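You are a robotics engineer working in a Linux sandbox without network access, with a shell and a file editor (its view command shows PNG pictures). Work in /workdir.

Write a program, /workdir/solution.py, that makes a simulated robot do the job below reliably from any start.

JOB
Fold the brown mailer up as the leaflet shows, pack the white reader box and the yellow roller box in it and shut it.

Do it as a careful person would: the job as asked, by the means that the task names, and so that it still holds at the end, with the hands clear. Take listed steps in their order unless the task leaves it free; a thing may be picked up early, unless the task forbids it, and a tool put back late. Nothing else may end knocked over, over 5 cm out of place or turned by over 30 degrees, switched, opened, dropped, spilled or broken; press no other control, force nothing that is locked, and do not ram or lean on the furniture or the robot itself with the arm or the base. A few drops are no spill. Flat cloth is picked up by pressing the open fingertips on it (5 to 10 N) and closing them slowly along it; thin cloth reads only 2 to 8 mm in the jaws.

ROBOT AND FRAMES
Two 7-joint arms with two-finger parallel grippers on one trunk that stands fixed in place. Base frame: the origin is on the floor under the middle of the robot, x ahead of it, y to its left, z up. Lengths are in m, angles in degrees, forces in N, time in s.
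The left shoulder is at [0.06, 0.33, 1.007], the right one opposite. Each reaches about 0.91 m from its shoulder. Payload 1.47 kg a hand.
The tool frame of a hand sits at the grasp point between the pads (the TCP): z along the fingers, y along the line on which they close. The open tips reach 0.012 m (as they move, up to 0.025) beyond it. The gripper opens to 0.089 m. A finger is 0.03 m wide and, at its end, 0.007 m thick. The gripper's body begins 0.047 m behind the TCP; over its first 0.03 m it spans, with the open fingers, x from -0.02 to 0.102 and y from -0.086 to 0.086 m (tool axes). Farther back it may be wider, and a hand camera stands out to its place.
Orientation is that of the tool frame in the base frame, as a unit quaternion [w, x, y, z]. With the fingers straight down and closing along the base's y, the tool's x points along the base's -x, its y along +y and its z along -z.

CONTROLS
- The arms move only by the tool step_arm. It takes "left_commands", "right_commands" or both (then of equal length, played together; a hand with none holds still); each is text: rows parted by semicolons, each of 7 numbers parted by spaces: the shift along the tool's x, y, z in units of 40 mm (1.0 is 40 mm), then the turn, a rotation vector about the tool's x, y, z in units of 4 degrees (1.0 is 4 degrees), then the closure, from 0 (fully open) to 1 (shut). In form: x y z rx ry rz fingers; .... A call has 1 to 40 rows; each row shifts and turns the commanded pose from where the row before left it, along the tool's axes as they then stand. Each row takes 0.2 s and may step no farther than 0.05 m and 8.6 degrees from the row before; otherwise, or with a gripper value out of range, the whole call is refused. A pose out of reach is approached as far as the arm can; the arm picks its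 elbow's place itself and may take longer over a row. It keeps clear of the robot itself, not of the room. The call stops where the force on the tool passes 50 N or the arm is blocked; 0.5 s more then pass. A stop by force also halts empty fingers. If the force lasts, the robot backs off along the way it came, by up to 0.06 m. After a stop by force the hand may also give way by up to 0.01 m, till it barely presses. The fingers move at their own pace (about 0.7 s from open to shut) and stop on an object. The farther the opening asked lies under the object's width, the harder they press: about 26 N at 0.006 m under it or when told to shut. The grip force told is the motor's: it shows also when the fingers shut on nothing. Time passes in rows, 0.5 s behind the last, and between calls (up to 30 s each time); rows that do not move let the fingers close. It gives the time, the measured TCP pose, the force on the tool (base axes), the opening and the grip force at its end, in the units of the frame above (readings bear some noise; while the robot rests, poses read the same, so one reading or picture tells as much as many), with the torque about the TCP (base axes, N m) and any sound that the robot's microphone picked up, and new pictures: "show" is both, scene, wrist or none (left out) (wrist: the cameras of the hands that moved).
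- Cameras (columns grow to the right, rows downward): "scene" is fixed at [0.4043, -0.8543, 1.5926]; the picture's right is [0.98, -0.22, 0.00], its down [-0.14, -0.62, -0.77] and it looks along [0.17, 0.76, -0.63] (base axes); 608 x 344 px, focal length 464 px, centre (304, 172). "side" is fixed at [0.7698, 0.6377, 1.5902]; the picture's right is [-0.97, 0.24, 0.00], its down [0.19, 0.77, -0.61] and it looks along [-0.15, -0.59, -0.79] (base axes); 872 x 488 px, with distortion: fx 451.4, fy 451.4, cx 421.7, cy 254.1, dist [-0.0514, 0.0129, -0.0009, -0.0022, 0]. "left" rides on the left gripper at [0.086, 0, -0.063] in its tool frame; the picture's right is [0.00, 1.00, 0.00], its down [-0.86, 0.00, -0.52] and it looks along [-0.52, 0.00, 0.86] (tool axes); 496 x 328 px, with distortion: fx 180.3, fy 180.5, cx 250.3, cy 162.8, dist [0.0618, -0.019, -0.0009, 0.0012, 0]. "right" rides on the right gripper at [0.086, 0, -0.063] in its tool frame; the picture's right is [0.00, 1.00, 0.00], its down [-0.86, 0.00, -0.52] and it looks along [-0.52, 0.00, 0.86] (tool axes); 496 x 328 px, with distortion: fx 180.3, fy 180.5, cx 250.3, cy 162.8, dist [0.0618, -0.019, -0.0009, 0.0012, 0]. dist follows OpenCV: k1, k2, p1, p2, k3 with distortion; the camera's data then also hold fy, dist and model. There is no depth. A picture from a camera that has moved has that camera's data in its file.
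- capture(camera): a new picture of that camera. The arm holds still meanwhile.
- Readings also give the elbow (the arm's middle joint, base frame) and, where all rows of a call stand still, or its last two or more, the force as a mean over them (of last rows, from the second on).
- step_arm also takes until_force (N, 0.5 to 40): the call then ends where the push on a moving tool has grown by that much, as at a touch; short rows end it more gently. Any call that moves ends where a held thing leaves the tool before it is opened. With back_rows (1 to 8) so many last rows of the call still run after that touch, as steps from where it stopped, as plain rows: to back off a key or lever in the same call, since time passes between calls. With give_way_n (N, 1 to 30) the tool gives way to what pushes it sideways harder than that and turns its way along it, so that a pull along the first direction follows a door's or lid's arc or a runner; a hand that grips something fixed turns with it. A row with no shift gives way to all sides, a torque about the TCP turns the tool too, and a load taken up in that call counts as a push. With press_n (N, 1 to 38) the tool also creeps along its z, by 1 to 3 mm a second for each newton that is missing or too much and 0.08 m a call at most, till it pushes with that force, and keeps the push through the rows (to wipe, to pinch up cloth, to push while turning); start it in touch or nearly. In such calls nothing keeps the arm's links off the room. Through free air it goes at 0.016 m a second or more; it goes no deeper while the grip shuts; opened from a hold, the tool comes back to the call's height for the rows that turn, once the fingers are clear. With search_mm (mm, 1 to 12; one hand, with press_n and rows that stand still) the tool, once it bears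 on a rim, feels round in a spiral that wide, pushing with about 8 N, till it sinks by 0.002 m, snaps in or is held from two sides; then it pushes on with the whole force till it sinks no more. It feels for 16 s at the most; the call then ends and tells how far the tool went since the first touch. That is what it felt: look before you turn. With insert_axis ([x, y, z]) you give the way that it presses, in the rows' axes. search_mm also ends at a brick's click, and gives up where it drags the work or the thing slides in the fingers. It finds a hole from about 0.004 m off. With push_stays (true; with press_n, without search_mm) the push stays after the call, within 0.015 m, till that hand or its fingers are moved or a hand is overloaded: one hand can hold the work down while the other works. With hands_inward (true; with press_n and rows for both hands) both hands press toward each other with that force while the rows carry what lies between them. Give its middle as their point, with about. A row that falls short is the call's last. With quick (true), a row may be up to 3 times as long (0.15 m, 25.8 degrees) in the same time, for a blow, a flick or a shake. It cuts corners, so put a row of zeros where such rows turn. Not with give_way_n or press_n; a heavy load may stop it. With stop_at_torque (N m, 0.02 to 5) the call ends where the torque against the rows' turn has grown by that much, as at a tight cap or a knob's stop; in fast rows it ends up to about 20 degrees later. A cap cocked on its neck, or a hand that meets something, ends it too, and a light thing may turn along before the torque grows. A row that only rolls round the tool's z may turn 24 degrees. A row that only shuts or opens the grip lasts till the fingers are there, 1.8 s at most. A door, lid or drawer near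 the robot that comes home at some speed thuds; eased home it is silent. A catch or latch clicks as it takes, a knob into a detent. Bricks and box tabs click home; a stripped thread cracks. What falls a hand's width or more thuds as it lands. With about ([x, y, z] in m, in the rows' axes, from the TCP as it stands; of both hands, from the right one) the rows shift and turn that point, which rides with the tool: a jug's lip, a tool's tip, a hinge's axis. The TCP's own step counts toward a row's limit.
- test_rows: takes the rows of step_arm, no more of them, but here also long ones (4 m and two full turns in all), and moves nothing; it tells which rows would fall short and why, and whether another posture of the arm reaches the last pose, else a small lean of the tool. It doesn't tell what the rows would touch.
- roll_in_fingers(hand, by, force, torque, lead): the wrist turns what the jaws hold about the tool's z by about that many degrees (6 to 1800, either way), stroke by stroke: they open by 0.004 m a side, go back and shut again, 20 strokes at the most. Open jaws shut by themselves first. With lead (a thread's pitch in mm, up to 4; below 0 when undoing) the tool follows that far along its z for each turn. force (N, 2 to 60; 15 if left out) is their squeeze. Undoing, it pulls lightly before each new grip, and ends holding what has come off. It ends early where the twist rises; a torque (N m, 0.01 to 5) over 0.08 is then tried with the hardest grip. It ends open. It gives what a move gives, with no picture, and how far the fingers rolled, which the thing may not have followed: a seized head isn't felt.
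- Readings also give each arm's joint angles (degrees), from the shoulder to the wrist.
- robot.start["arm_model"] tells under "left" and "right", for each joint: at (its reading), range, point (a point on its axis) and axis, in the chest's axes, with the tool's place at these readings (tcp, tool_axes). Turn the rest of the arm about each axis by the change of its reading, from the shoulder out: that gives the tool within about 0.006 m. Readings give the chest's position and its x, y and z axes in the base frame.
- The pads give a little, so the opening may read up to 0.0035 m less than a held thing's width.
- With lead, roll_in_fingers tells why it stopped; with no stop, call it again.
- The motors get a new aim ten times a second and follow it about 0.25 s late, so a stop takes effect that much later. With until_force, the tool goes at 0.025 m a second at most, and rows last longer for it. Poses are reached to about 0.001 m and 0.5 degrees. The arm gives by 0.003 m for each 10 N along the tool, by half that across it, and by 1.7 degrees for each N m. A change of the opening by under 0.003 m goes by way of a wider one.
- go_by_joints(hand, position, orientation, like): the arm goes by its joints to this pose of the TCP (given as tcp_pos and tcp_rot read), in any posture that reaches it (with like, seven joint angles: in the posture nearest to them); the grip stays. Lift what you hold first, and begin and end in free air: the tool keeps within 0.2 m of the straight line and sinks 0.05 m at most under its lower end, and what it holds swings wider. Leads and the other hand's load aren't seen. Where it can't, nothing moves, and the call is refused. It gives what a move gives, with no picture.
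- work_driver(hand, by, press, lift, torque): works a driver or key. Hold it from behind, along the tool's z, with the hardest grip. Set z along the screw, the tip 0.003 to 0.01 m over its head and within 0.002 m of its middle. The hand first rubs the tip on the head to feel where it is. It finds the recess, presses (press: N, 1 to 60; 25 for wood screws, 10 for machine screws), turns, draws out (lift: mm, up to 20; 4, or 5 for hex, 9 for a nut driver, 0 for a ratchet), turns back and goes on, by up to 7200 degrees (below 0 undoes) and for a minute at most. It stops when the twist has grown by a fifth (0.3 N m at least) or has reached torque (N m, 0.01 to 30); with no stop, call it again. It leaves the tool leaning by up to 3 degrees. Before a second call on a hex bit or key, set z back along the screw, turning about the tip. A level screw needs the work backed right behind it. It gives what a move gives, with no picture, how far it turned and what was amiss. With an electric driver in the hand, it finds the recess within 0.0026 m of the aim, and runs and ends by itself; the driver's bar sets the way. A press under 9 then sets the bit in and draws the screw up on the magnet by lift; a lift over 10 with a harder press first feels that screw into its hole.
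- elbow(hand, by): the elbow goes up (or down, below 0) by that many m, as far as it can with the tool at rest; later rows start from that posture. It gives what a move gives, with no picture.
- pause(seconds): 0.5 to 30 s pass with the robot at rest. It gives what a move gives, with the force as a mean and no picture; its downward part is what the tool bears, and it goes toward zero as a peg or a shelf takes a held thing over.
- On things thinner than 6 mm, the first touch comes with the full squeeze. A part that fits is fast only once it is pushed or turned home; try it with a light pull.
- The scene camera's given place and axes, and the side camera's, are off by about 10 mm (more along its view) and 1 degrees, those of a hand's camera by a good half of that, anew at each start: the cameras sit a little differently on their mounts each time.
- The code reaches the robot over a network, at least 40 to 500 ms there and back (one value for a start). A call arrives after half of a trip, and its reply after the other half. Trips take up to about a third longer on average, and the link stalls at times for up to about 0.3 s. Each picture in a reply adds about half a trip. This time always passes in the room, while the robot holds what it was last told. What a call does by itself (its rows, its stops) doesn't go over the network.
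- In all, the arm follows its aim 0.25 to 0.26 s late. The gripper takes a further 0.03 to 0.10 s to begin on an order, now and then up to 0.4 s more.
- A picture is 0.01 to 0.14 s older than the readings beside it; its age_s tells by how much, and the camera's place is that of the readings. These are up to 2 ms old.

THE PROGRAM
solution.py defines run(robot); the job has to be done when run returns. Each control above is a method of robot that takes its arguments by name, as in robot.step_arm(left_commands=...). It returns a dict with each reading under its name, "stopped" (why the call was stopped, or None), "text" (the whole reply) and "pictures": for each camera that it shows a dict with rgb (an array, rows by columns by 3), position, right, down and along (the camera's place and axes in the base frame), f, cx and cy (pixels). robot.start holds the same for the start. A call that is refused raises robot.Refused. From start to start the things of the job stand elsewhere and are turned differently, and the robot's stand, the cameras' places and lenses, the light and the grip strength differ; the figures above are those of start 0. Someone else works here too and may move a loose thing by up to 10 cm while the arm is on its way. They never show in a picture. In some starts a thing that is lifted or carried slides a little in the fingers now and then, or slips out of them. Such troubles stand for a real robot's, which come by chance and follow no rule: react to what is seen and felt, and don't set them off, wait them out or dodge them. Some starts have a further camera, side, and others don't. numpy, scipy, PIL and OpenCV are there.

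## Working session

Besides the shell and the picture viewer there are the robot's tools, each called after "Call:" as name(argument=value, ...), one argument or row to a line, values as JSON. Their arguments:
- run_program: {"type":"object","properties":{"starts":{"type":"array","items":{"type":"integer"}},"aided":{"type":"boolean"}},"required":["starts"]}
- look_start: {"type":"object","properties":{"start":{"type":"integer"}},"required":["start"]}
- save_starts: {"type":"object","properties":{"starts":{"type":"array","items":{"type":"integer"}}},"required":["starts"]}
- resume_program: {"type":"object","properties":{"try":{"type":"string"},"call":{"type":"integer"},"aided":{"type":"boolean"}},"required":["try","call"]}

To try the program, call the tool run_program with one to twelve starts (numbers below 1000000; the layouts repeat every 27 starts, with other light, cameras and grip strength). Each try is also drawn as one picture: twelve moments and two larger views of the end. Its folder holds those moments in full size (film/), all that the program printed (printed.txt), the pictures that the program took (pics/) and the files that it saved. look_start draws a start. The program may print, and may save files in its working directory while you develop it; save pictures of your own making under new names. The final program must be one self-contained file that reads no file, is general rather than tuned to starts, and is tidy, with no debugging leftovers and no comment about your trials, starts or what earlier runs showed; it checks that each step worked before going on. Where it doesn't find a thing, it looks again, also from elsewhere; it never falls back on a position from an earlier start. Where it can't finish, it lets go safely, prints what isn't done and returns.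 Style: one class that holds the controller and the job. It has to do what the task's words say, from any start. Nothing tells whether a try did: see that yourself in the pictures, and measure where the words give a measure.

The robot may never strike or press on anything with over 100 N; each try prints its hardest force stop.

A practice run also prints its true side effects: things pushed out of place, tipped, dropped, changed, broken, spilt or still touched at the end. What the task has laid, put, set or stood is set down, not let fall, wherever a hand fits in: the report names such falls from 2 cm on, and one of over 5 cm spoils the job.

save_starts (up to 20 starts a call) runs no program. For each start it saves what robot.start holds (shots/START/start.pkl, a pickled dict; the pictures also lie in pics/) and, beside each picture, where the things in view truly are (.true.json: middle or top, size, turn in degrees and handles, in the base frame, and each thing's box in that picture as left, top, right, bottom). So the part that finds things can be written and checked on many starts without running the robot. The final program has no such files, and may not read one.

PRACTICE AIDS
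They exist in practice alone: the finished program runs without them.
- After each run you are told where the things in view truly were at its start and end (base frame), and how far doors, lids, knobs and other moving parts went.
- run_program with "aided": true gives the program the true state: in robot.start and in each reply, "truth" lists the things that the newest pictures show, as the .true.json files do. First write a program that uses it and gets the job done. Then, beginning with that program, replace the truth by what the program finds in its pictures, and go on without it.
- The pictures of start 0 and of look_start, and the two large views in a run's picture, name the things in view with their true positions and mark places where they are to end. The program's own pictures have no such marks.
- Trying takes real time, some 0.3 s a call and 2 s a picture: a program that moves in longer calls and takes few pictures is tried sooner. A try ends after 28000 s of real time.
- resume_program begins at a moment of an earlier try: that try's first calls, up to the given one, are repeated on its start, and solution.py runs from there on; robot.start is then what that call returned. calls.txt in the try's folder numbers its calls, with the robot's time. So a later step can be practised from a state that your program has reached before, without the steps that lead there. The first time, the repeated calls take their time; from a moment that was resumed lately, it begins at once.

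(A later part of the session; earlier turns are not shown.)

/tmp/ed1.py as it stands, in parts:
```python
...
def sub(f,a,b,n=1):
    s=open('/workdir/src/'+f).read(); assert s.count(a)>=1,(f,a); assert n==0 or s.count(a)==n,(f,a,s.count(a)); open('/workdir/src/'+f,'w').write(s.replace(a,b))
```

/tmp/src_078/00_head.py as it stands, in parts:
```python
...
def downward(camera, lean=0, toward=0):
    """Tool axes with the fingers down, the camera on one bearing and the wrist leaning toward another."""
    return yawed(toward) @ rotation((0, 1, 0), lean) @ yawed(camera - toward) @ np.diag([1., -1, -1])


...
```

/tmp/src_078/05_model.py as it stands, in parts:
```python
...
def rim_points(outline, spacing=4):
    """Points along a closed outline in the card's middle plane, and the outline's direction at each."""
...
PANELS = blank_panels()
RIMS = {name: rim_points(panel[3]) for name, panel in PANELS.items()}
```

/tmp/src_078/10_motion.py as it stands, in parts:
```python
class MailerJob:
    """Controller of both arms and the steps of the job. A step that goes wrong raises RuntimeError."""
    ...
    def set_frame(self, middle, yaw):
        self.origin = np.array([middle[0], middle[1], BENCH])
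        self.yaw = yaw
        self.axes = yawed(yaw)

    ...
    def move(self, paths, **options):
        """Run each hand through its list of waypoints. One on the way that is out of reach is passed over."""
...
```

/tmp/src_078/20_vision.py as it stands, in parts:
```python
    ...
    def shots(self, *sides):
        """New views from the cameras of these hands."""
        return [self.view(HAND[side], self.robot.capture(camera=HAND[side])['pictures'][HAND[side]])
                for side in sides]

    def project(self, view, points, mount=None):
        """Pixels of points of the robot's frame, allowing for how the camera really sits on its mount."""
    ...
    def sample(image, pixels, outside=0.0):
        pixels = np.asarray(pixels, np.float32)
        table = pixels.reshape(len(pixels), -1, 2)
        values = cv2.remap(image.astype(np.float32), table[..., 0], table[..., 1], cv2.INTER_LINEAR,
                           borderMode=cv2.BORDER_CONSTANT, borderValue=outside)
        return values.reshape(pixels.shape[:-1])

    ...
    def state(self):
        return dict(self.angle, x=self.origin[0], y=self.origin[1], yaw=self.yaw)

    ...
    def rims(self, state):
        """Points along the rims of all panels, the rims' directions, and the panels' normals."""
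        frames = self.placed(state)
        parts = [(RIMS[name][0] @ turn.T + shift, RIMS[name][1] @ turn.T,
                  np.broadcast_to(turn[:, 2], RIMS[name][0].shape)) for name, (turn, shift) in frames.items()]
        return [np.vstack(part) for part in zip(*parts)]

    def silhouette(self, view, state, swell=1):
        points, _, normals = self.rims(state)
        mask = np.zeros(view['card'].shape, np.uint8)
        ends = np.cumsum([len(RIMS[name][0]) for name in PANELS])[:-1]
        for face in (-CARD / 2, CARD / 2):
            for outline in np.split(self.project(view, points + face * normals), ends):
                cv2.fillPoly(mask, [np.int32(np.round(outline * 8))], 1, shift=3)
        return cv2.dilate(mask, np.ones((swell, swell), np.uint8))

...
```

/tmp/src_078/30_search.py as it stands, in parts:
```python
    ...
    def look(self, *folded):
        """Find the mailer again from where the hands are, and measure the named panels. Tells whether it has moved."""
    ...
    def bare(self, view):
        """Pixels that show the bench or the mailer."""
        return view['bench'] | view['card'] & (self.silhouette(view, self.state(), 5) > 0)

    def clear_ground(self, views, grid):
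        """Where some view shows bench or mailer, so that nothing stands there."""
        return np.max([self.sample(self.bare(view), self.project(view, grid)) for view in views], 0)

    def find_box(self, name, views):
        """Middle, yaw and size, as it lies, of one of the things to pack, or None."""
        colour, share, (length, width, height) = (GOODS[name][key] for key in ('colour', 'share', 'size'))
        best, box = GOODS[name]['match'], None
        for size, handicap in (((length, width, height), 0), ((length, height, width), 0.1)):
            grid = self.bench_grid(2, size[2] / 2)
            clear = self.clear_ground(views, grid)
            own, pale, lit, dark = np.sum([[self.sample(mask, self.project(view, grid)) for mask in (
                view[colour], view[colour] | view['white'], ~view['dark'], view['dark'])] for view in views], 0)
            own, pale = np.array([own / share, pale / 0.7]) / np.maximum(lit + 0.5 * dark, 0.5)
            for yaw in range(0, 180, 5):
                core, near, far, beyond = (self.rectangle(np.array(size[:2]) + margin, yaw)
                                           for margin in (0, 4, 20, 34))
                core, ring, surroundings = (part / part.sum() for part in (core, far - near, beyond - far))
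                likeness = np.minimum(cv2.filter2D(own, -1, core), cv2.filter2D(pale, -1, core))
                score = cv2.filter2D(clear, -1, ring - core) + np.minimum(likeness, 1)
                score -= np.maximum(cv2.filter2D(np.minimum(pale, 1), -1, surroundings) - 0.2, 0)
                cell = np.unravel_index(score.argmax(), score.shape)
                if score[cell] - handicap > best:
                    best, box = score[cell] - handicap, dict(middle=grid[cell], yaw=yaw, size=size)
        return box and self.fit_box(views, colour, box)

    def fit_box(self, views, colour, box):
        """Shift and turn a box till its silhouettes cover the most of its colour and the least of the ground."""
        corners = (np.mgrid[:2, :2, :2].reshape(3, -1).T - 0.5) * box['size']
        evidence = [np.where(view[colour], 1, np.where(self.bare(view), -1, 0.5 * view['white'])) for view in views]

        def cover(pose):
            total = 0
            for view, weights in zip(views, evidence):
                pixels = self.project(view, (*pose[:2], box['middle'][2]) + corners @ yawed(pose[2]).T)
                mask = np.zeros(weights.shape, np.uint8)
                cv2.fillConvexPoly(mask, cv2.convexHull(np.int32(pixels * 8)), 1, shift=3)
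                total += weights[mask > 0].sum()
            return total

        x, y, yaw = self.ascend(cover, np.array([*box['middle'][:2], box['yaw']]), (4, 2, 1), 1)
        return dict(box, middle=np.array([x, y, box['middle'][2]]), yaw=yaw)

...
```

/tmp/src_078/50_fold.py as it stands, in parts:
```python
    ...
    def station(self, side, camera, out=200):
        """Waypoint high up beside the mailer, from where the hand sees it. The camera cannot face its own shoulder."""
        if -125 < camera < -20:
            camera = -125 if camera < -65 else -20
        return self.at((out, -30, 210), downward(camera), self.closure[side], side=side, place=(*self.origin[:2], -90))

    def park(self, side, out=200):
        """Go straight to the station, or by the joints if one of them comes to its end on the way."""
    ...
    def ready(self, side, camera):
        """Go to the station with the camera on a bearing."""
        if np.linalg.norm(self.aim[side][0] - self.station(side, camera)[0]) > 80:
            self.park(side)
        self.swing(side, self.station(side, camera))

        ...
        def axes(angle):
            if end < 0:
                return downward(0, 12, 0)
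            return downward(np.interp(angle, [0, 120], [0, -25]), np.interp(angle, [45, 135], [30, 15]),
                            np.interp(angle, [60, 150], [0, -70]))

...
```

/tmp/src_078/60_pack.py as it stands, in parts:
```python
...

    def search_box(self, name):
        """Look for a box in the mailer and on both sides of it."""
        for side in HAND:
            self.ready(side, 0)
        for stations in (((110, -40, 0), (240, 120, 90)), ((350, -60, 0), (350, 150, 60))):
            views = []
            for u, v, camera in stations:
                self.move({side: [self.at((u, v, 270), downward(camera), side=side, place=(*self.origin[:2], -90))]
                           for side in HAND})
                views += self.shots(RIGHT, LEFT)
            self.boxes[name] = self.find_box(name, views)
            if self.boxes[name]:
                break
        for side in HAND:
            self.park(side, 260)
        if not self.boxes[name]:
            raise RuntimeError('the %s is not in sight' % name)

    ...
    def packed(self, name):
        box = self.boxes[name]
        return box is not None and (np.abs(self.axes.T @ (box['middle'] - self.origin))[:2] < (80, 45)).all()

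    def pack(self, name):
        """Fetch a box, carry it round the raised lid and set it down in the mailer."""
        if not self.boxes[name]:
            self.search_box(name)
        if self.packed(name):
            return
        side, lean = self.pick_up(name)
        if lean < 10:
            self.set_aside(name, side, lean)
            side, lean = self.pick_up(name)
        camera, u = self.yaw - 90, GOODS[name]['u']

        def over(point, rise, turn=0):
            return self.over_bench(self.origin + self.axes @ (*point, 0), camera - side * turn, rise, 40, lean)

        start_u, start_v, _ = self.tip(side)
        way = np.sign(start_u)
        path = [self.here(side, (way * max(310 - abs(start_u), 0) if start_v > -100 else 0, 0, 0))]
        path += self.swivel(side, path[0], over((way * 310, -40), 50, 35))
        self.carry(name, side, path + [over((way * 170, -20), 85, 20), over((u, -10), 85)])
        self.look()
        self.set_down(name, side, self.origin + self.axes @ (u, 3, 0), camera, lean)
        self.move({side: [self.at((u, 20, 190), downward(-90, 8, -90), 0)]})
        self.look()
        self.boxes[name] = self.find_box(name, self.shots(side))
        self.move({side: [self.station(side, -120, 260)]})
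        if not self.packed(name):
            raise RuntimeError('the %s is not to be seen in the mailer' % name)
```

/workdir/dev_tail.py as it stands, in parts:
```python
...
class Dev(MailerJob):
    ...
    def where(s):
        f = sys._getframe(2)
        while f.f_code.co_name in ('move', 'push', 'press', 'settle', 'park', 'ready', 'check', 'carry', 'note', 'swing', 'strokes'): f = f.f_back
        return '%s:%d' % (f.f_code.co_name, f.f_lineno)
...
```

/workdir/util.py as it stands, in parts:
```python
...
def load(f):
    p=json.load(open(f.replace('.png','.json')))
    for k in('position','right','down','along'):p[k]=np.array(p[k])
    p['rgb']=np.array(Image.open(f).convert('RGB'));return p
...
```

```bash
cd /workdir && cat src/50_fold.py
```

```text
    # ---------------------------------------------------------------- taking and giving up holds

    def bearing(self, side):
        """Bearing of the hand's camera: 0 is outward, away from the other arm, and 90 straight ahead."""
        x, y, _ = self.aim[side][1][:, 0]
        return np.degrees(np.arctan2(x, -side * y))

    def station(self, side, camera, out=200):
        """Waypoint high up beside the mailer, from where the hand sees it. The camera cannot face its own shoulder."""
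        if -125 < camera < -20:
            camera = -125 if camera < -65 else -20
        return self.at((out, -30, 210), downward(camera), self.closure[side], side=side, place=(*self.origin[:2], -90))

    def park(self, side, out=200):
        """Go straight to the station, or by the joints if one of them comes to its end on the way."""
        station = self.station(side, self.bearing(side), out)
        try:
            self.move({side: [station]})
        except RuntimeError:
            if self.reading['stopped']:
                raise
            self.swing(side, station)

    def ready(self, side, camera):
        """Go to the station with the camera on a bearing."""
        if np.linalg.norm(self.aim[side][0] - self.station(side, camera)[0]) > 80:
            self.park(side)
        self.swing(side, self.station(side, camera))

    def release(self, side):
        """Stop pressing, or lower a held box till it stands; open the jaws a little, back out and go to the station."""
        if self.holds[side] == 'box':
            self.move({side: [self.here(side, (0, 0, -self.tip(side)[2]))]}, until_force=4)
        position, axes = self.pose(side)
        if self.holds[side] == 'front wall':  # Jaws that have slid down it need room under them to open.
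            position[2] += max(9 - self.tip(side)[2], 0)
        if self.opening(side) > JAWS * (1 - self.closure[side]) + 1.2:
            width = min(self.opening(side) + 28, JAWS)
            self.move({side: [(position, axes, self.closure[side])] + [(position, axes, closure_for(width))] * 2})
            if self.opening(side) < width - 14:
                self.move({side: [(position, axes, closure_for(min(width + 10, JAWS)))] * 4})
        way = np.array([0, 0, 1]) if self.holds[side] == 'flat' else -axes[:, 2]
        self.holds[side] = None
        if position[2] < BENCH + 200:
            self.move({side: [(position + back * way, axes, self.closure[side]) for back in (0, 85)]})
        self.park(side)

    def check_grip(self, side, what, least=1.2, most=6.5):
        if not least < self.opening(side) < most:
            raise RuntimeError('the %s hand does not hold the %s' % (HAND[side], what))

    def hold_flat(self, point, axes, closure, newtons, want=None):
        """Pin the card to the bench with both fingertips of the left hand."""
        height = 6.5 + 15 * abs(axes[2, 0]) + (JAWS * (1 - closure) / 2 + 4.6) * abs(axes[2, 1])
        self.move({LEFT: [self.at((*point, height + rise), axes, closure) for rise in (60, 40, 25, 12, 5, 0)]})
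        self.press(LEFT, newtons, 8, want)
        self.holds[LEFT], self.angle['base'] = 'flat', 0

    def on_front_wall(self, side, radius, closure, angle=75, tipped=0):
        """Waypoint astride of the front wall at an angle, with the base tipped up about the back crease."""
        grip = self.at((50, -WALL_V - radius * cosd(angle), HINGE_Z + radius * sind(angle)),
                       downward(0, 90 - angle, -90), closure, side=side)
        return self.turned(grip, (0, WALL_V, HINGE_Z), (-1, 0, 0), tipped)

    def hold_front_wall(self, side, newtons):
        """Grip the raised front wall from above, and press the mailer down by it."""
        if self.holds[side] != 'front wall':
            self.ready(side, 0)
            self.look()
            angle, tipped = np.clip(self.angle['front wall'], 60, 90), self.angle['base']
            self.move({side: [self.on_front_wall(side, radius, 0.55, angle, tipped) for radius in (120, 90, 60, 40, 18)]
                       + [self.on_front_wall(side, 18, closure, 75, tipped) for closure in (0.8, 1, 1)]})
            self.check_grip(side, 'front wall')
            self.holds[side], self.angle['front wall'] = 'front wall', 75
        if newtons:
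            self.press(side, newtons)

    def hold_side_wall(self, side):
        """Grip a finished side wall from above, and press the mailer down by it."""
        if self.holds[side] != 'side wall':
            self.ready(side, -90)
            self.look()
            self.move({side: [self.at((RIM_U, -22 - 0.3 * (z - 42), z), downward(-90, 18, -90), closure, side=side)
                              for z, closure in ((110, 0.7), (80, 0.7), (60, 0.7), (42, 0.7), (42, 1), (42, 1))]})
            self.check_grip(side, 'side wall', 6, 14)
            self.press(side, 18)
            self.holds[side] = 'side wall'

    # ---------------------------------------------------------------- front and back wall

    def lift_front_edge(self):
        """Push against the blank's front edge with the narrow side of the fingers, and lift it by friction."""
        def at_edge(out, z):
            return self.at((35, -WALL_V - out, z), downward(90, 1, 90), 1, NARROW)

        self.move({RIGHT: [at_edge(out, z) for out, z in ((74, 60), (72, 15), (69, 6), (66, 1.2))]})
        self.settle(RIGHT, 0.4, NARROW)
        self.push(RIGHT, 15, (0, 1, 0), [self.here(RIGHT)] * 7)
        radius = -WALL_V - self.tip(RIGHT, NARROW)[1]
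        if abs(radius - 60) > 7:
            raise RuntimeError('the finger missed the front edge')
        self.strokes(RIGHT, [at_edge(*swung(angle, min(radius, 61) - 9 + angle / 14))
                             for angle in (*range(3, 25, 3), *range(28, 57, 4))], [at_edge(*swung(56, 70))])
        self.move({RIGHT: [at_edge(90, 90)]})

    def fold_front_wall(self):
        """Lift the front wall by its edge, then get under it and bend it far over, so that it stays up."""
        def behind(angle, radius, u=80, lean=None):
            out, height = swung(angle, radius)
            lean = lean or np.interp(angle, [115, 150], [35, 17])
            return self.at((u, -WALL_V - out, height), downward(90, lean, -90), 1, NARROW)

        self.ready(LEFT, 90)
        self.ready(RIGHT, 90)
        self.move({LEFT: [self.at((-15, 24, 130), downward(90, 15, 90), 0)],
                   RIGHT: [self.at((60, -130, 130), downward(90))]})
        if self.look('front wall') and self.angle['front wall'] < 5:
            self.place_blank()
            return self.fold_front_wall()
        self.hold_flat((-15, 24), downward(90, 20, 90), 0, 38, (0, 6))
        self.look()
        for _ in range(4):
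            if self.angle['front wall'] >= 16:
                break
            self.lift_front_edge()
            self.look('front wall')
        else:
            raise RuntimeError('the finger keeps slipping off the front edge')
        self.strokes(RIGHT, [behind(30, 82, 50, 15), behind(15, 76)]
                     + [behind(angle, 52) for angle in (*range(20, 141, 10), 149)],
                     [behind(angle, 54) for angle in range(135, 70, -15)] + [behind(75, 92)])
        self.angle['front wall'] = 75
        self.ready(RIGHT, 0)
        self.check(front_wall=62)

    def start_back_crease(self):
        """Pin the back wall and swing the base up by the front wall and down again, which leaves the lid raised."""
        def swinging(angles):
            return {RIGHT: [self.on_front_wall(RIGHT, 18, 1, 75 - angle / 2, angle) for angle in angles]}

        if not self.holds[LEFT]:
            self.ready(LEFT, 90)
            self.ready(RIGHT, 0)
            self.look('base', 'back wall')
            if self.angle['back wall'] >= 14:
                return
        self.move({LEFT: [self.here(LEFT, (0, 0, 30))]})
        self.hold_flat((-30, 92), downward(90, 18, 90), 0, 30)
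        if self.angle['back wall'] > 4:  # The crease is bent a little already, so the base has come up instead.
            self.angle['base'] = self.angle['back wall']
            self.look('base', 'back wall')
        self.hold_front_wall(RIGHT, 0)
        self.move(swinging(np.linspace(self.angle['base'] + 2, 58, 15)))
        self.move(swinging((50, 42, 34, 27)))
        self.release(LEFT)
        self.move(swinging(range(24, -1, -4)), until_force=10)  # If the wall has slid in the jaws, it lands early.
        self.angle.update({'base': 0, 'back wall': 20})
        self.ready(LEFT, 0)
        self.check(back_wall=14)

    def fold_back_wall(self):
        """Pin the left side flap, reach under the raised lid and bend the back wall far over with it."""
        low, high = sideways((0.77, 0, 0.64), (-1, 0, 0)), sideways((0.88, 0.15, 0.45), (-0.3, 0, 1))

        def behind(angle, radius, u, axes):
            out, height = swung(angle, radius)
            return self.at(touching((u, WALL_V + out, height), (0, -sind(angle), cosd(angle)), axes)
                           + CARD / 2 * np.array([0, -sind(angle), cosd(angle)]), axes)

        def over(angle):
            axes = blend(high, downward(180, 28, 45), np.interp(angle, [95, 135], [0, 1]))
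            return behind(angle, np.interp(angle, [75, 95, 115, 135, 145], [180, 150, 100, 60, 52]), 62, axes)

        self.ready(LEFT, 0)
        if not self.holds[RIGHT]:
            self.look('base', 'back wall')
        self.hold_flat((-205, 0), downward(180, 5, 180), 0.2, 25, (0, 0))
        self.release(RIGHT)
        self.look()
        self.ready(RIGHT, 150)
        approach = (190, 130), (150, 90), (115, 50), (100, 34), (76, 33)
        self.strokes(RIGHT, [self.at((u, 228, z), low) for u, z in approach],
                     [behind(angle, 182, 66, blend(low, high, min((angle - 18) / 24, 1)))
                      for angle in range(25, 66, 10)]
                     + [over(angle) for angle in (*range(75, 136, 10), 140, 145, 149)],
                     [over(angle) for angle in range(145, 64, -10)] + [self.at((200, 130, 170), high)])
        self.angle['back wall'] = 71
        self.move({RIGHT: [self.station(RIGHT, 180, 230)]})
        self.ready(RIGHT, 0)
        self.release(LEFT)
        self.check(back_wall=60)

    # ---------------------------------------------------------------- ears

    def fold_ear(self, side, end):
        """Sweep an ear of the back wall (end 1) or the front wall (end -1) far in."""
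        height = 20 if end > 0 else 16

        def axes(angle):
            if end < 0:
                return downward(0, 12, 0)
            return downward(np.interp(angle, [0, 120], [0, -25]), np.interp(angle, [45, 135], [30, 15]),
                            np.interp(angle, [60, 150], [0, -70]))

        def behind(angle, shift=(0, 0, 0), lean=None):
            radius = np.interp(angle, [0, 60, 100], [52, 45, 38] if end > 0 else [46, 40, 36])
            lean = lean or (np.interp(angle, [0, 90, 150], [0, 8, 20]) if end > 0 else 15)
            wall = WALL_V + height * sind(lean) / cosd(lean)
            point = EAR_U + radius * cosd(angle), end * (wall - radius * sind(angle)), height
            return self.at(touching(point, (-sind(angle), -end * cosd(angle), 0), axes(angle)) + shift,
                           axes(angle), side=side)

        room = 14 if end > 0 else -30
        self.strokes(side, [behind(0, (u, room, z), 15) for u, z in ((60, 90), (25, 45), (0, 0))],
                     [behind(angle) for angle in (*range(0, 136, 15), 152)],
                     [behind(angle) for angle in (130, 110, 90, 70)] + [behind(70, (45, -5 * end, 70))])

    def fold_ears(self, side):
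        if self.holds[side]:
            self.release(side)
        self.ready(side, 0)
        self.hold_front_wall(-side, 15)
        self.look()
        names = HAND[side] + ' front ear', HAND[side] + ' back ear'
        for name, end in zip(names, (-1, 1)):
            if self.angle[name] < 62:
                self.fold_ear(side, end)
                self.angle[name] = 76
        self.park(side)
        self.check(**{name: 62 for name in names}, back_wall=52)

    # ---------------------------------------------------------------- side walls

    def under_flap(self, side, v, point, lean=35, camera=180, depth=14):
        """Waypoint that sets the fingers' side, so far up from their tips, against a point given by u and z."""
        u, z = point + heading(-lean) * (15 * abs(cosd(camera)) + 11.5 * abs(sind(camera)))
        return self.at((u, v, z), downward(camera, lean, 0), 1, (0, 0, -depth), side)

    @staticmethod
    def flap_end(angle, tilt=0):
        """u and z of the end of a straight side flap, with the mailer tipped up on that side by the tilt."""
        return np.array([-SIDE_U, HINGE_Z]) + 2 * SIDE_U * heading(tilt) + STRIP * heading(tilt + angle)

    def raise_side(self, side):
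        """Tip the mailer by its front wall, get a finger under a side flap and bend it up, so that it stays raised."""
        def under(point, lean=35, depth=14):
            return self.under_flap(side, -10, point, lean, 180, depth)

        def lifting(angle):
            return under(self.flap_end(angle), np.interp(angle, [40, 85], [35, 0]),
                         np.interp(angle, [50, 80], [14, 22]))

        def tipped(tilt):
            return self.turned(self.on_front_wall(-side, 18, 1), (-side * SIDE_U, 0, 0), (0, -side, 0), tilt)

        if self.holds[side]:
            self.release(side)
        self.ready(side, 180)
        self.hold_front_wall(-side, 0)
        self.move({side: [under(np.array([245, 120]))]})
        self.look()
        self.move({-side: [tipped(tilt) for tilt in np.linspace(0, 9, 6)]})
        self.move({side: [under(self.flap_end(0, 9) + gap, depth=28) for gap in ((20, 10), (10, -3), (0, 0))]})
        shares = np.linspace(0.1, 1, 10)
        self.move({side: [under(self.flap_end(40 * share, 9 * (1 - share)), depth=28 - 14 * share) for share in shares],
                   -side: [tipped(9 * (1 - share)) for share in shares]})
        self.strokes(side, [lifting(angle) for angle in range(45, 96, 5)],
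                     [lifting(angle) for angle in range(85, 34, -10)]
                     + [under(self.flap_end(35) + (35, 10)), under(np.array([245, 170]))])
        name = HAND[side] + ' outer wall'
        self.angle[name] = 42
        self.check(**{name: 28})

    def on_ears(self, side, u, v, z, closure):
        return self.at((u, v, z), downward(-90, 9, -90), closure, side=side)

    def straddle_ears(self, side, v, z):
        """Come down astride of the tips of two ears that flare out, draw them in and go on down to a height."""
        high = max(z, 27)
        self.move({side: [self.on_ears(side, 102, v, high + rise, 0.6) for rise in (60, 30, 10, 0)]
                   + [self.on_ears(side, u, v, high, closure) for u, closure in ((100, 0.7), (97, 0.8), (94, 0.9))]
                   + [self.on_ears(side, 91.5, v, height, 0.9) for height in np.linspace(high, z + 1, 3)]})
        self.settle(side, z)

    def pinch_ears(self, side, newtons=0):
        if newtons:
            self.push(side, newtons, (0, 0, -1), [self.here(side, closure=1)] * 3, push_stays=True)
        else:
            self.move({side: [self.here(side, closure=1)] * 2})
        self.check_grip(side, 'ears')
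        self.holds[side] = 'ears'

    def drag_ears(self, side):
        """Pull pinched ears down till the fingers stand on the base. An ear that is down already slides in the jaws,
        unless the hand strays out of line with it; so the force grows by steps, and the hand is kept in line."""
        forces = 0, 14, 25, 33, 38, 38, 38, 38, 38
        for before, newtons in zip(forces, forces[1:]):
            trim = -1.3 * ARM_SHOVE * (newtons - before) * self.axes.T @ self.outward(side)
            trim[0] += 92.5 * side - self.tip(side)[0]
            self.push(side, newtons, (0, 0, -1), [self.here(side, trim * share) for share in (0.3, 0.7, 1, 1, 1)],
                      push_stays=True)
            if self.tip(side)[2] < LANDED + 1.5:
                return
        raise RuntimeError('the %s ears do not come down' % HAND[side])

    def ease_ears(self, side, rise):
        """Let pinched ears come up a little, so that the walls no longer lean inward."""
        u, v, z = self.tip(side) * (side, 1, 1)
        self.move({side: [self.on_ears(side, u, v, height, 1) for height in (z, z + rise / 2)]})
        self.settle(side, z + rise)

    def leave_ears(self, side):
        u, v, z = self.tip(side) * (side, 1, 1)
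        self.move({side: [self.on_ears(side, u, v, z + 1, closure) for closure in (self.closure[side], 0.91)]
                   + [self.on_ears(side, 93, v, height, 0.91) for height in np.linspace(z + 2, 50, 4)]
                   + [self.on_ears(side, 96, v, 62, 0.8), self.on_ears(side, 100, v, 110, 0.75)]})
        self.holds[side] = None
        self.angle.update({HAND[side] + ' front ear': 86, HAND[side] + ' back ear': 82})

    def square_walls(self):
        """Hold the front wall upright and pull the back wall up by the right ears; then the left ears keep them so.

        Neither may lean inward, where it or a wing of the lid would be in the way of the side flaps."""
        if not self.holds[LEFT]:
            self.raise_sunken_flaps()
        self.ready(RIGHT, -90)
        self.hold_front_wall(LEFT, 0)
        self.move({RIGHT: [self.on_ears(RIGHT, 125, -30, 150, 0.6), self.on_ears(RIGHT, 102, 6.5, 110, 0.6)],
                   LEFT: [self.on_front_wall(LEFT, 18, 1, angle) for angle in (80, 85, 91)]})
        self.press(LEFT, 10, 5)
        self.angle.update({'front wall': 91, 'right front ear': 86, 'left front ear': 86})
        self.look('back wall')
        self.straddle_ears(RIGHT, 6.5, min(LANDED + (93.5 - self.angle['back wall']) / EAR_GAIN, 34))
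        self.pinch_ears(RIGHT)
        self.drag_ears(RIGHT)
        self.ease_ears(RIGHT, 3.5)
        self.angle.update({'front wall': 90, 'back wall': 88, 'right front ear': 90, 'right back ear': 90,
                           'left back ear': 83, 'right outer wall': 27, 'left outer wall': 32})
        self.release(LEFT)
        self.ready(LEFT, -90)
        self.move({LEFT: [self.on_ears(LEFT, 110, -50, 140, 0.6), self.on_ears(LEFT, 102, 1, 110, 0.6)]})
        self.check(back_wall=76)
        if self.angle['back wall'] < 86:
            self.pull_up_back_wall()
        else:
            self.straddle_ears(LEFT, 1, LANDED + 3)
            self.press(LEFT, 20)
        self.pinch_ears(LEFT, 22)
        self.leave_ears(RIGHT)
        self.park(RIGHT)
        self.angle.update({'back wall': 88, 'left front ear': 92, 'left back ear': 92, 'left outer wall': 25})
        self.check(back_wall=85)

    def pull_up_back_wall(self):
        """Drag the left ears down too, by what the back wall still lacks, and let the right ones ease both walls."""
        self.straddle_ears(LEFT, 1, LANDED + (92.5 - self.angle['back wall']) / EAR_GAIN)
        self.pinch_ears(LEFT)
        self.move({RIGHT: [self.here(RIGHT, closure=0.91)]})
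        self.drag_ears(LEFT)
        self.pinch_ears(RIGHT)
        self.push(LEFT, 20, (0, 0, -1), [self.here(LEFT, closure=0.9)] * 3, push_stays=True)
        self.ease_ears(RIGHT, 3)

    def raise_sunken_flaps(self):
        for side in HAND:
            self.ready(side, 180)
        self.look('left outer wall', 'right outer wall')
        for side in (LEFT, RIGHT):
            if self.angle[HAND[side] + ' outer wall'] < 30:
                self.raise_side(side)
        if self.holds[RIGHT]:
            self.release(RIGHT)

    def roll_side(self, side):
        """Stand a side flap up, roll it over the ears between the open jaws and push its tabs into their slots."""
        def raising(angle):
            return self.under_flap(side, -30, self.flap_end(angle), np.interp(angle, [40, 80], [35, 0]),
                                   np.interp(angle, [60, 90], [180, 270]),
                                   np.interp(angle, [10, 25, 50, 80], [9, 14, 14, 22]))

        def astride(point, width, gap, depth=0.0):
            return self.at((point[0], -30, point[1]), downward(-90), closure_for(width),
                           (0, width / 2 + gap, -depth), side)

        def bending(angle, radius, width, gap, depth=0.0):
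            point = np.array([SIDE_U, HINGE_Z + OUTER]) + radius * heading(90 + angle) + 1.25 * heading(angle)
            return astride(point, width, gap, depth)

        def folding(angle, radius):
            point = np.array([SIDE_U - TOP, HINGE_Z + OUTER]) + radius * heading(90 + angle) + 1.25 * heading(angle)
            return astride(point, 100 - point[0], 0)

        def closing(width, z):
            return self.at((100.5 - width / 2, -30, z), downward(-90), closure_for(width), side=side)

        self.ready(side, 180)
        self.move({side: [self.under_flap(side, -30, np.array([245, 150]))]})
        self.look(HAND[side] + ' outer wall')
        start = np.clip(self.angle[HAND[side] + ' outer wall'], 15, 35) - 5
        self.move({side: [self.shifted(raising(start), (side * out, 0, rise)) for out, rise in ((30, 45), (18, 22))]})
        self.move({side: [raising(angle) for angle in np.linspace(start, 90, 16)]}, until_force=14)
        if self.reading['stopped']:
            raise RuntimeError('the %s flap cannot be stood up' % HAND[side])
        self.clicks = 0
        self.strokes(side, [bending(angle, 47, 0, 11.5, 7.5) for angle in range(5, 46, 5)],
                     [bending(45 + 4.5 * step, 44 + step / 2, 6.5 * step, 6) for step in range(1, 11)],
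                     [folding(angle, 48 if angle < 130 else 50) for angle in range(100, 141, 10)]
                     + [closing(42, 20), closing(38, 11)],
                     [closing(*step) for step in ((31, 10), (26, 11), (21, 13), (17, 15), (13, 17), (10, 19))])
        self.latch(side)
        self.angle.update({HAND[side] + ' ' + name: angle for name, angle in (
            ('outer wall', 90), ('wall top', 85), ('inner wall', 95), ('front ear', 90), ('back ear', 90))})

    def latch(self, side):
        """Drag the rolled wall down between the jaws, and press on its top, till both tabs have clicked."""
        def above(z, closure):
            return self.at((RIM_U, -30, z), downward(-90), closure, side=side)

        for _ in range(3):
            self.move({side: [above(20, 1)] * 2})
            if not 6 < self.opening(side) < 13:
                raise RuntimeError('the %s wall is not rolled in' % HAND[side])
            self.press(side, 34, 10)
            self.move({side: [above(20, 1), above(20, 0.75), above(20, 0.75), above(75, 0.75)]})
            if self.clicks < 2:
                self.move({side: [above(75, 1)] * 2 + [above(RIM_Z + 3, 1)]})
                self.press(side, 25)
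                self.move({side: [above(75, 1)]})
            if self.clicks >= 2:
                self.move({side: [self.here(side, (0, -10, 50))]})
                return self.park(side)
            self.move({side: [above(75, 0.7)] * 2 + [above(45, 0.7), above(20, 0.7)]})
        raise RuntimeError('the tabs of the %s wall did not click' % HAND[side])

    def roll_right_side(self):
        if self.holds[LEFT] != 'ears':
            self.square_walls()
        self.roll_side(RIGHT)

    def roll_left_side(self):
        self.hold_side_wall(RIGHT)
        if self.holds[LEFT]:
            self.leave_ears(LEFT)
        self.roll_side(LEFT)
        self.release(RIGHT)
```

```bash
cd /workdir && cat src/05_model.py | head -60; cat /tmp/ed1.py; cat runs/079_start2997/pics/299_right.json; python - <<'E'
import pickle
d=pickle.load(open('/workdir/runs/078_start2048/stage12.pkl','rb'))
print(d['angle'])
E
```

```text
def blank_panels():
    """Each panel of the flat blank: its parent, a point of its crease, the way out from it, and its outline.

    The base has no parent; its angle tells how far it has tipped up about the back crease."""
    def both(half):
        return half + [(-u, v) for u, v in reversed(half)]

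    panels = {
        'base': (None, (0, WALL_V), (0, -1), both([(SIDE_U, -WALL_V), (SIDE_U, WALL_V)])),
        'front wall': ('base', (0, -WALL_V), (0, -1), both(
            [(EAR_U, -WALL_V), (EAR_U, -116.7), (11, -116.7), (9.5, -111.2), (5.5, -107.2)])),
        'back wall': ('base', (0, WALL_V), (0, 1), both([(EAR_U, WALL_V), (EAR_U, 117.3)])),
        'lid': ('back wall', (0, 117.3), (0, 1), both([(WING_U, 117.3), (WING_U, 227)])),
        'tuck flap': ('lid', (0, 227), (0, 1), both([(82, 227), (82, 259), (79, 270), (71, 278), (60, 281)])),
    }
    ear = [(EAR_U, 59.5), (147, 59.5), (147, 99), (122, 114), (EAR_U, 115)]
    wing = [(WING_U, 121), (110, 131), (128, 148), (139, 167), (139, 203), (WING_U, 221)]
    inner = [(166.2, 53.5), (224.5, 51), (224.5, 41), (227, 40), (227, 20), (224.5, 19)]
    for side, hand in HAND.items():
        half = {
            'front ear': ('front wall', EAR_U, [(u, -v) for u, v in ear]),
            'back ear': ('back wall', EAR_U, ear),
            'lid wing': ('lid', WING_U, wing),
            'outer wall': ('base', SIDE_U, [(SIDE_U, -57.5), (159.3, -57.5), (159.3, 57.5), (SIDE_U, 57.5)]),
            'wall top': (hand + ' outer wall', 159.3, [(159.3, -57.5), (166.2, -53.5), (166.2, 53.5), (159.3, 57.5)]),
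            'inner wall': (hand + ' wall top', 166.2, inner + [(u, -v) for u, v in reversed(inner)]),
        }
        for name, (parent, crease, outline) in half.items():
            panels[hand + ' ' + name] = (parent, (side * crease, 0), (side, 0), [(side * u, v) for u, v in outline])
    return panels


def rim_points(outline, spacing=4):
    """Points along a closed outline in the card's middle plane, and the outline's direction at each."""
    points, tangents = [], []
    for start, end in zip(np.array(outline, float), np.roll(outline, -1, axis=0)):
        length = np.linalg.norm(end - start)
        count = int(np.ceil(length / spacing))
        points += [start + (end - start) * (index + 0.5) / count for index in range(count)]
        tangents += [(end - start) / length] * count
    return np.c_[points, np.full(len(points), CARD / 2)], np.c_[tangents, np.zeros(len(points))]


PANELS = blank_panels()
RIMS = {name: rim_points(panel[3]) for name, panel in PANELS.items()}
import re
def sub(f,a,b,n=1):
    s=open('/workdir/src/'+f).read(); assert s.count(a)>=1,(f,a); assert n==0 or s.count(a)==n,(f,a,s.count(a)); open('/workdir/src/'+f,'w').write(s.replace(a,b))
{"position": [0.4323, -0.1067, 1.0999], "right": [-1.0, 0.0011, 0.0009], "down": [0.0014, 0.8559, 0.5171], "along": [-0.0003, 0.5171, -0.8559], "f": 180.3, "cx": 250.3, "cy": 162.8, "fy": 180.5, "dist": [0.0618, -0.019, -0.0009, 0.0012, 0], "model": "radial", "age_s": 0.047}{'base': 0.06113509812325754, 'front wall': 88.77576007763265, 'back wall': 89.49255115480938, 'lid': -1.9915489286732058, 'tuck flap': -1.2600409741434853, 'right front ear': 90.0, 'right back ear': 90.0, 'right lid wing': -2.2129765482008596, 'right outer wall': 90.6984020440901, 'right wall top': 84.83293653509101, 'right inner wall':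 95.0, 'left front ear': 90.0, 'left back ear': 90.0, 'left lid wing': -0.37608731854704625, 'left outer wall': 89.37364575513202, 'left wall top': 84.99760152621394, 'left inner wall': 95.0}
```

View /workdir/runs/079_start3005/film.png

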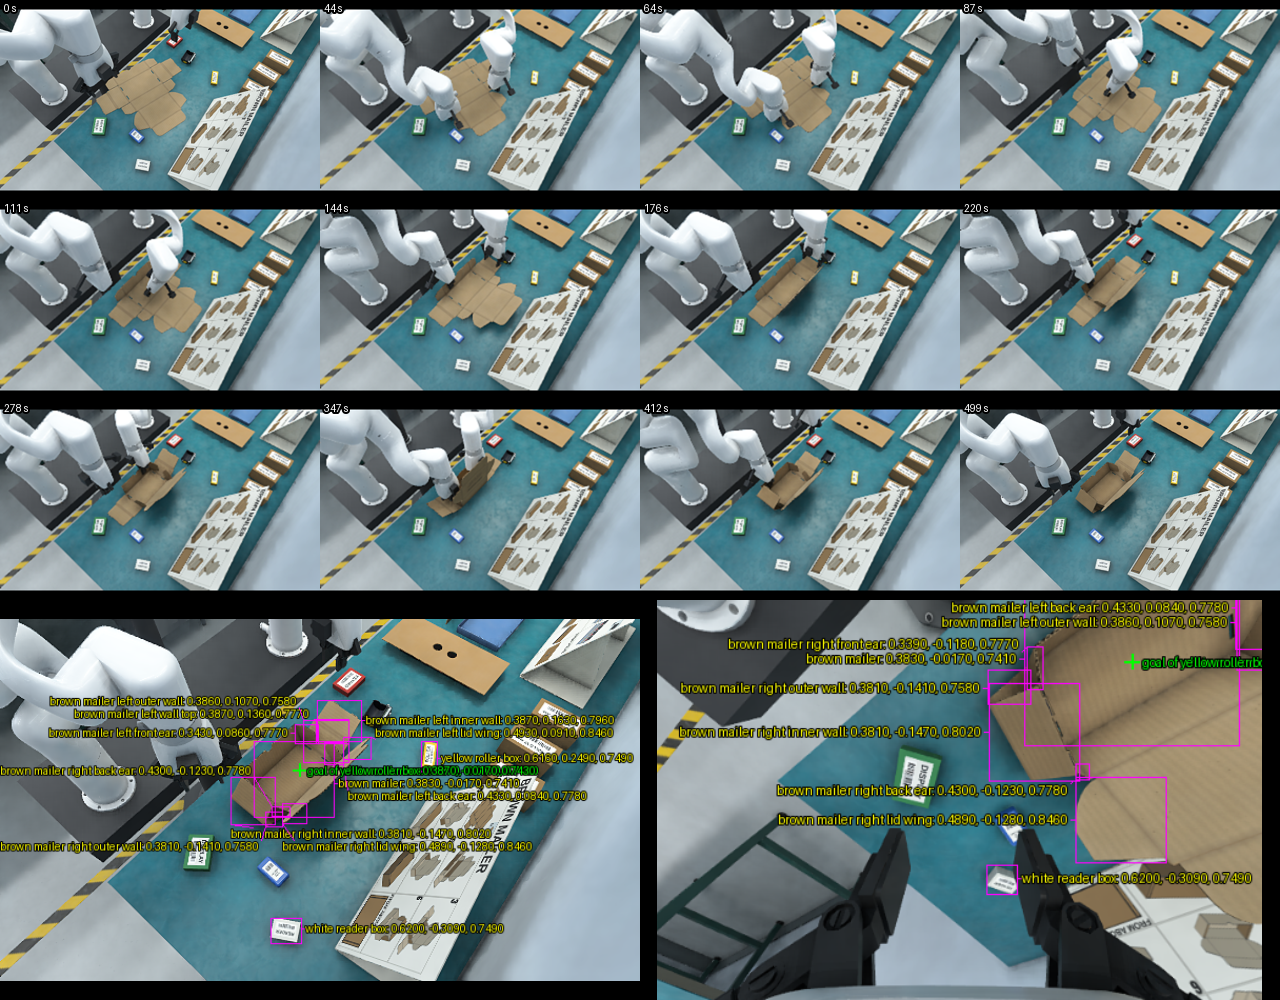

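```bash
cd /workdir && python - <<'E'
exec(open('/tmp/ed1.py').read())
sub('20_vision.py', '''    def silhouette(self, view, state, swell=1):
        points, _, normals = self.rims(state)
        mask = np.zeros(view['card'].shape, np.uint8)
        ends = np.cumsum([len(RIMS[name][0]) for name in PANELS])[:-1]
        for face in (-CARD / 2, CARD / 2):
            for outline in np.split(self.project(view, points + face * normals), ends):
''','''    def silhouette(self, view, state, swell=1):
        points, _, normals = self.rims(state)
        mask = np.zeros(view['card'].shape, np.uint8)
        for face in (-CARD / 2, CARD / 2):
            for outline in np.split(self.project(view, points + face * normals), RIM_ENDS):
''')
sub('05_model.py', '''RIMS = {name: rim_points(panel[3]) for name, panel in PANELS.items()}
''','''RIMS = {name: rim_points(panel[3]) for name, panel in PANELS.items()}
RIM_ENDS = np.cumsum([len(points) for points, _ in RIMS.values()])[:-1]
''')
sub('30_search.py', '''    def find_box(self, name, views):
''','''    def in_sight(self, view, grid):
        """Where a grid over the bench is not hidden from the camera by raised panels of the mailer."""
        camera, corner, cell = view['position'], grid[0, 0], grid[1, 0, 0] - grid[0, 0, 0]
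        mask = np.ones(grid.shape[:2], np.uint8)
        for outline in np.split(self.rims(self.state())[0], RIM_ENDS):
            if outline[:, 2].max() > corner[2]:
                depth = camera[2] - np.clip(outline[:, 2:], corner[2], camera[2] - 20)
                shadow = camera + (outline - camera) * (camera[2] - corner[2]) / depth
                cv2.fillPoly(mask, [np.int32((shadow - corner)[:, [1, 0]] / cell)], 0)
        return mask

    def find_box(self, name, views):
''')
sub('30_search.py', '''            own, pale, lit, dark = np.sum([[self.sample(mask, self.project(view, grid)) for mask in (
                view[colour], view[colour] | view['white'], ~view['dark'], view['dark'])] for view in views], 0)
''','''            seen = []
            for view in views:
                masks = self.bare(view), view[colour], view[colour] | view['white'], ~view['dark'], view['dark']
                pixels = self.project(view, grid)
                seen.append(np.array([self.sample(mask, pixels) for mask in masks]) * self.in_sight(view, grid))
            empty, (own, pale, lit, dark) = np.max(seen, 0)[0], np.sum(seen, 0)[1:]
''')
sub('30_search.py', '''                score = cv2.filter2D(clear, -1, ring - core) + np.minimum(likeness, 1)
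''','''                score = cv2.filter2D(clear, -1, ring) - cv2.filter2D(empty, -1, core) + np.minimum(likeness, 1)
''')
E
python build.py
cat > /tmp/t1.py <<'E'
import sys,json,pickle,time,numpy as np
sys.path.insert(0,'/workdir')
import solution as S
from PIL import Image
d=pickle.load(open('/workdir/runs/078_start2048/stage12.pkl','rb'))
def job(x,y,yaw):
    j=S.MailerJob.__new__(S.MailerJob); j.__dict__.update(pickle.loads(pickle.dumps(d)))
    j.mount={h:np.zeros(6) for h in('left','right')}; j.casts={h:[] for h in('left','right')}; j.set_frame((x,y),yaw); return j
def views(j,run,fs):
    out=[]
    for f in fs:
        p=json.load(open(f'/workdir/runs/{run}/pics/{f}.json')); p['rgb']=np.array(Image.open(f'/workdir/runs/{run}/pics/{f}.png').convert('RGB'))
        out.append(j.view(f.split('_')[1],p))
    return out
for run,pose,sets in (('079_start2997',(472,89,-92),(['299_right','300_left','302_right','303_left'],['306_right','307_left','309_right','310_left'])),
   ('079_start3002',(456,74,-101),(['322_right','323_left','325_right','326_left'],['328_right','329_left','331_right','332_left']))):
    for fs in sets:
        j=job(*pose); v=views(j,run,fs)
        for n in S.GOODS:
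            t=time.time(); m=S.GOODS[n]['match']; b=j.find_box(n,v); dt=time.time()-t
            lo,hi=0.5,2.1
            for _ in range(6):
                S.GOODS[n]['match']=(lo+hi)/2
                if j.find_box(n,v): lo=(lo+hi)/2
                else: hi=(lo+hi)/2
            S.GOODS[n]['match']=m
            print(run,fs[0],n,b,'score %.2f'%lo,'%.1fs'%dt)
E
python /tmp/t1.py
```

```text
079_start2997 299_right white reader box {'middle': array([472.,  66., 760.]), 'yaw': np.float64(27.0), 'size': (56, 18, 40)} score 1.88 5.4s
079_start2997 299_right yellow roller box {'middle': array([812., 386., 749.]), 'yaw': np.float64(94.0), 'size': (78, 30, 18)} score 1.50 5.6s
079_start2997 306_right white reader box {'middle': array([456.,  66., 760.]), 'yaw': np.float64(122.0), 'size': (56, 18, 40)} score 1.55 5.7s
079_start2997 306_right yellow roller box {'middle': array([803., 376., 749.]), 'yaw': np.float64(95.0), 'size': (78, 30, 18)} score 1.73 5.3s
079_start3002 322_right white reader box {'middle': array([452.,  47., 760.]), 'yaw': np.float64(150.0), 'size': (56, 18, 40)} score 1.80 5.0s
079_start3002 322_right yellow roller box {'middle': array([454., 100., 749.]), 'yaw': np.float64(164.0), 'size': (78, 30, 18)} score 1.68 5.1s
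079_start3002 328_right white reader box {'middle': array([401., 325., 760.]), 'yaw': np.float64(113.0), 'size': (56, 18, 40)} score 1.88 5.6s
079_start3002 328_right yellow roller box None score 1.23 5.1s
```

```bash
cd /workdir && python - <<'E'
exec(open('/tmp/ed1.py').read())
s=open('/workdir/src/30_search.py').read()
a=s.index("    def find_box(self, name, views):"); b=s.index("    def fit_box(")
print(s[a:b])
sub('30_search.py','''            clear = self.clear_ground(views, grid)
            seen = []
            for view in views:
                masks = self.bare(view), view[colour], view[colour] | view['white'], ~view['dark'], view['dark']
                pixels = self.project(view, grid)
                seen.append(np.array([self.sample(mask, pixels) for mask in masks]) * self.in_sight(view, grid))
            empty, (own, pale, lit, dark) = np.max(seen, 0)[0], np.sum(seen, 0)[1:]
''','''            seen = []
            for view in views:
                masks = self.bare(view), view[colour], view[colour] | view['white'], ~view['dark'], view['dark']
                pixels = self.project(view, grid)
                seen.append(np.array([self.sample(mask, pixels) for mask in masks]) * self.in_sight(view, grid))
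            empty, (own, pale, lit, dark) = np.max(seen, 0)[0], np.sum(seen, 0)[1:]
            clear = np.where(lit > 0.5, empty, self.clear_ground(views, grid))
''')
E
python build.py; python /tmp/t1.py; grep -n clear_ground src/*.py
```

```text
    def find_box(self, name, views):
        """Middle, yaw and size, as it lies, of one of the things to pack, or None."""
        colour, share, (length, width, height) = (GOODS[name][key] for key in ('colour', 'share', 'size'))
        best, box = GOODS[name]['match'], None
        for size, handicap in (((length, width, height), 0), ((length, height, width), 0.1)):
            grid = self.bench_grid(2, size[2] / 2)
            clear = self.clear_ground(views, grid)
            seen = []
            for view in views:
                masks = self.bare(view), view[colour], view[colour] | view['white'], ~view['dark'], view['dark']
                pixels = self.project(view, grid)
                seen.append(np.array([self.sample(mask, pixels) for mask in masks]) * self.in_sight(view, grid))
            empty, (own, pale, lit, dark) = np.max(seen, 0)[0], np.sum(seen, 0)[1:]
            own, pale = np.array([own / share, pale / 0.7]) / np.maximum(lit + 0.5 * dark, 0.5)
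            for yaw in range(0, 180, 5):
                core, near, far, beyond = (self.rectangle(np.array(size[:2]) + margin, yaw)
                                           for margin in (0, 4, 20, 34))
                core, ring, surroundings = (part / part.sum() for part in (core, far - near, beyond - far))
                likeness = np.minimum(cv2.filter2D(own, -1, core), cv2.filter2D(pale, -1, core))
                score = cv2.filter2D(clear, -1, ring) - cv2.filter2D(empty, -1, core) + np.minimum(likeness, 1)
                score -= np.maximum(cv2.filter2D(np.minimum(pale, 1), -1, surroundings) - 0.2, 0)
                cell = np.unravel_index(score.argmax(), score.shape)
                if score[cell] - handicap > best:
                    best, box = score[cell] - handicap, dict(middle=grid[cell], yaw=yaw, size=size)
        return box and self.fit_box(views, colour, box)


079_start2997 299_right white reader box {'middle': array([474.,  66., 749.]), 'yaw': np.float64(172.0), 'size': (56, 40, 18)} score 1.75 6.7s
079_start2997 299_right yellow roller box {'middle': array([812., 386., 749.]), 'yaw': np.float64(94.0), 'size': (78, 30, 18)} score 1.50 6.2s
079_start2997 306_right white reader box None score 1.35 5.2s
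079_start2997 306_right yellow roller box {'middle': array([803., 376., 749.]), 'yaw': np.float64(95.0), 'size': (78, 30, 18)} score 1.73 6.1s
079_start3002 322_right white reader box {'middle': array([454.,  47., 749.]), 'yaw': np.float64(169.0), 'size': (56, 40, 18)} score 1.55 6.4s
079_start3002 322_right yellow roller box {'middle': array([454., 100., 749.]), 'yaw': np.float64(164.0), 'size': (78, 30, 18)} score 1.65 5.0s
079_start3002 328_right white reader box None score 1.38 4.9s
079_start3002 328_right yellow roller box None score 1.10 4.9s
src/30_search.py:90:    def clear_ground(self, views, grid):
src/30_search.py:117:            clear = np.where(lit > 0.5, empty, self.clear_ground(views, grid))
src/40_slide.py:8:        clear = ndimage.binary_closing(self.clear_ground(lit, grid) > 0.5, np.ones((2, 2)))
```

```bash
cd /workdir && python - <<'E'
exec(open('/tmp/ed1.py').read())
sub('60_pack.py','''    def search_box(self, name):
        """Look for a box in the mailer and on both sides of it."""
        for side in HAND:
            self.ready(side, 0)
''','''    def look_inside(self, name, side, u):
        """Look for a box from close above a place in the mailer. Tells whether it lies in there."""
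        self.move({side: [self.at((u, 20, 190), downward(-90, 8, -90), 0)]})
        self.look()
        self.boxes[name] = self.find_box(name, self.shots(side))
        self.move({side: [self.station(side, -120, 260)]})
        return self.packed(name)

    def search_box(self, name):
        """Look for a box in the mailer and on both sides of it."""
        near = RIGHT if GOODS[name]['u'] > 0 else LEFT
        self.park(-near, 260)
        self.ready(near, -120)
        if self.look_inside(name, near, GOODS[name]['u']):
            return
        for side in HAND:
            self.ready(side, 0)
''')
sub('60_pack.py','''        self.move({side: [self.at((u, 20, 190), downward(-90, 8, -90), 0)]})
        self.look()
        self.boxes[name] = self.find_box(name, self.shots(side))
        self.move({side: [self.station(side, -120, 260)]})
        if not self.packed(name):
''','''        if not self.look_inside(name, side, u):
''')
sub('60_pack.py','''    def pack(self, name):
''','''    def place_for(self, name):
        """Where along u a box is to go: in its usual place, or beside a box that has come to lie there."""
        u = GOODS[name]['u']
        for other in filter(self.packed, GOODS):
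            taken = (self.boxes[other]['middle'] - self.origin) @ self.axes[:, 0]
            if abs(taken - u) < 48:
                return taken - np.copysign(52, taken)
        return u

    def pack(self, name):
''')
sub('60_pack.py',"camera, u = self.yaw - 90, GOODS[name]['u']","camera, u = self.yaw - 90, self.place_for(name)")
E
python build.py 99 3 && python -c "import ast;ast.parse(open('solution.py').read())"
```

```text
(no output)
```

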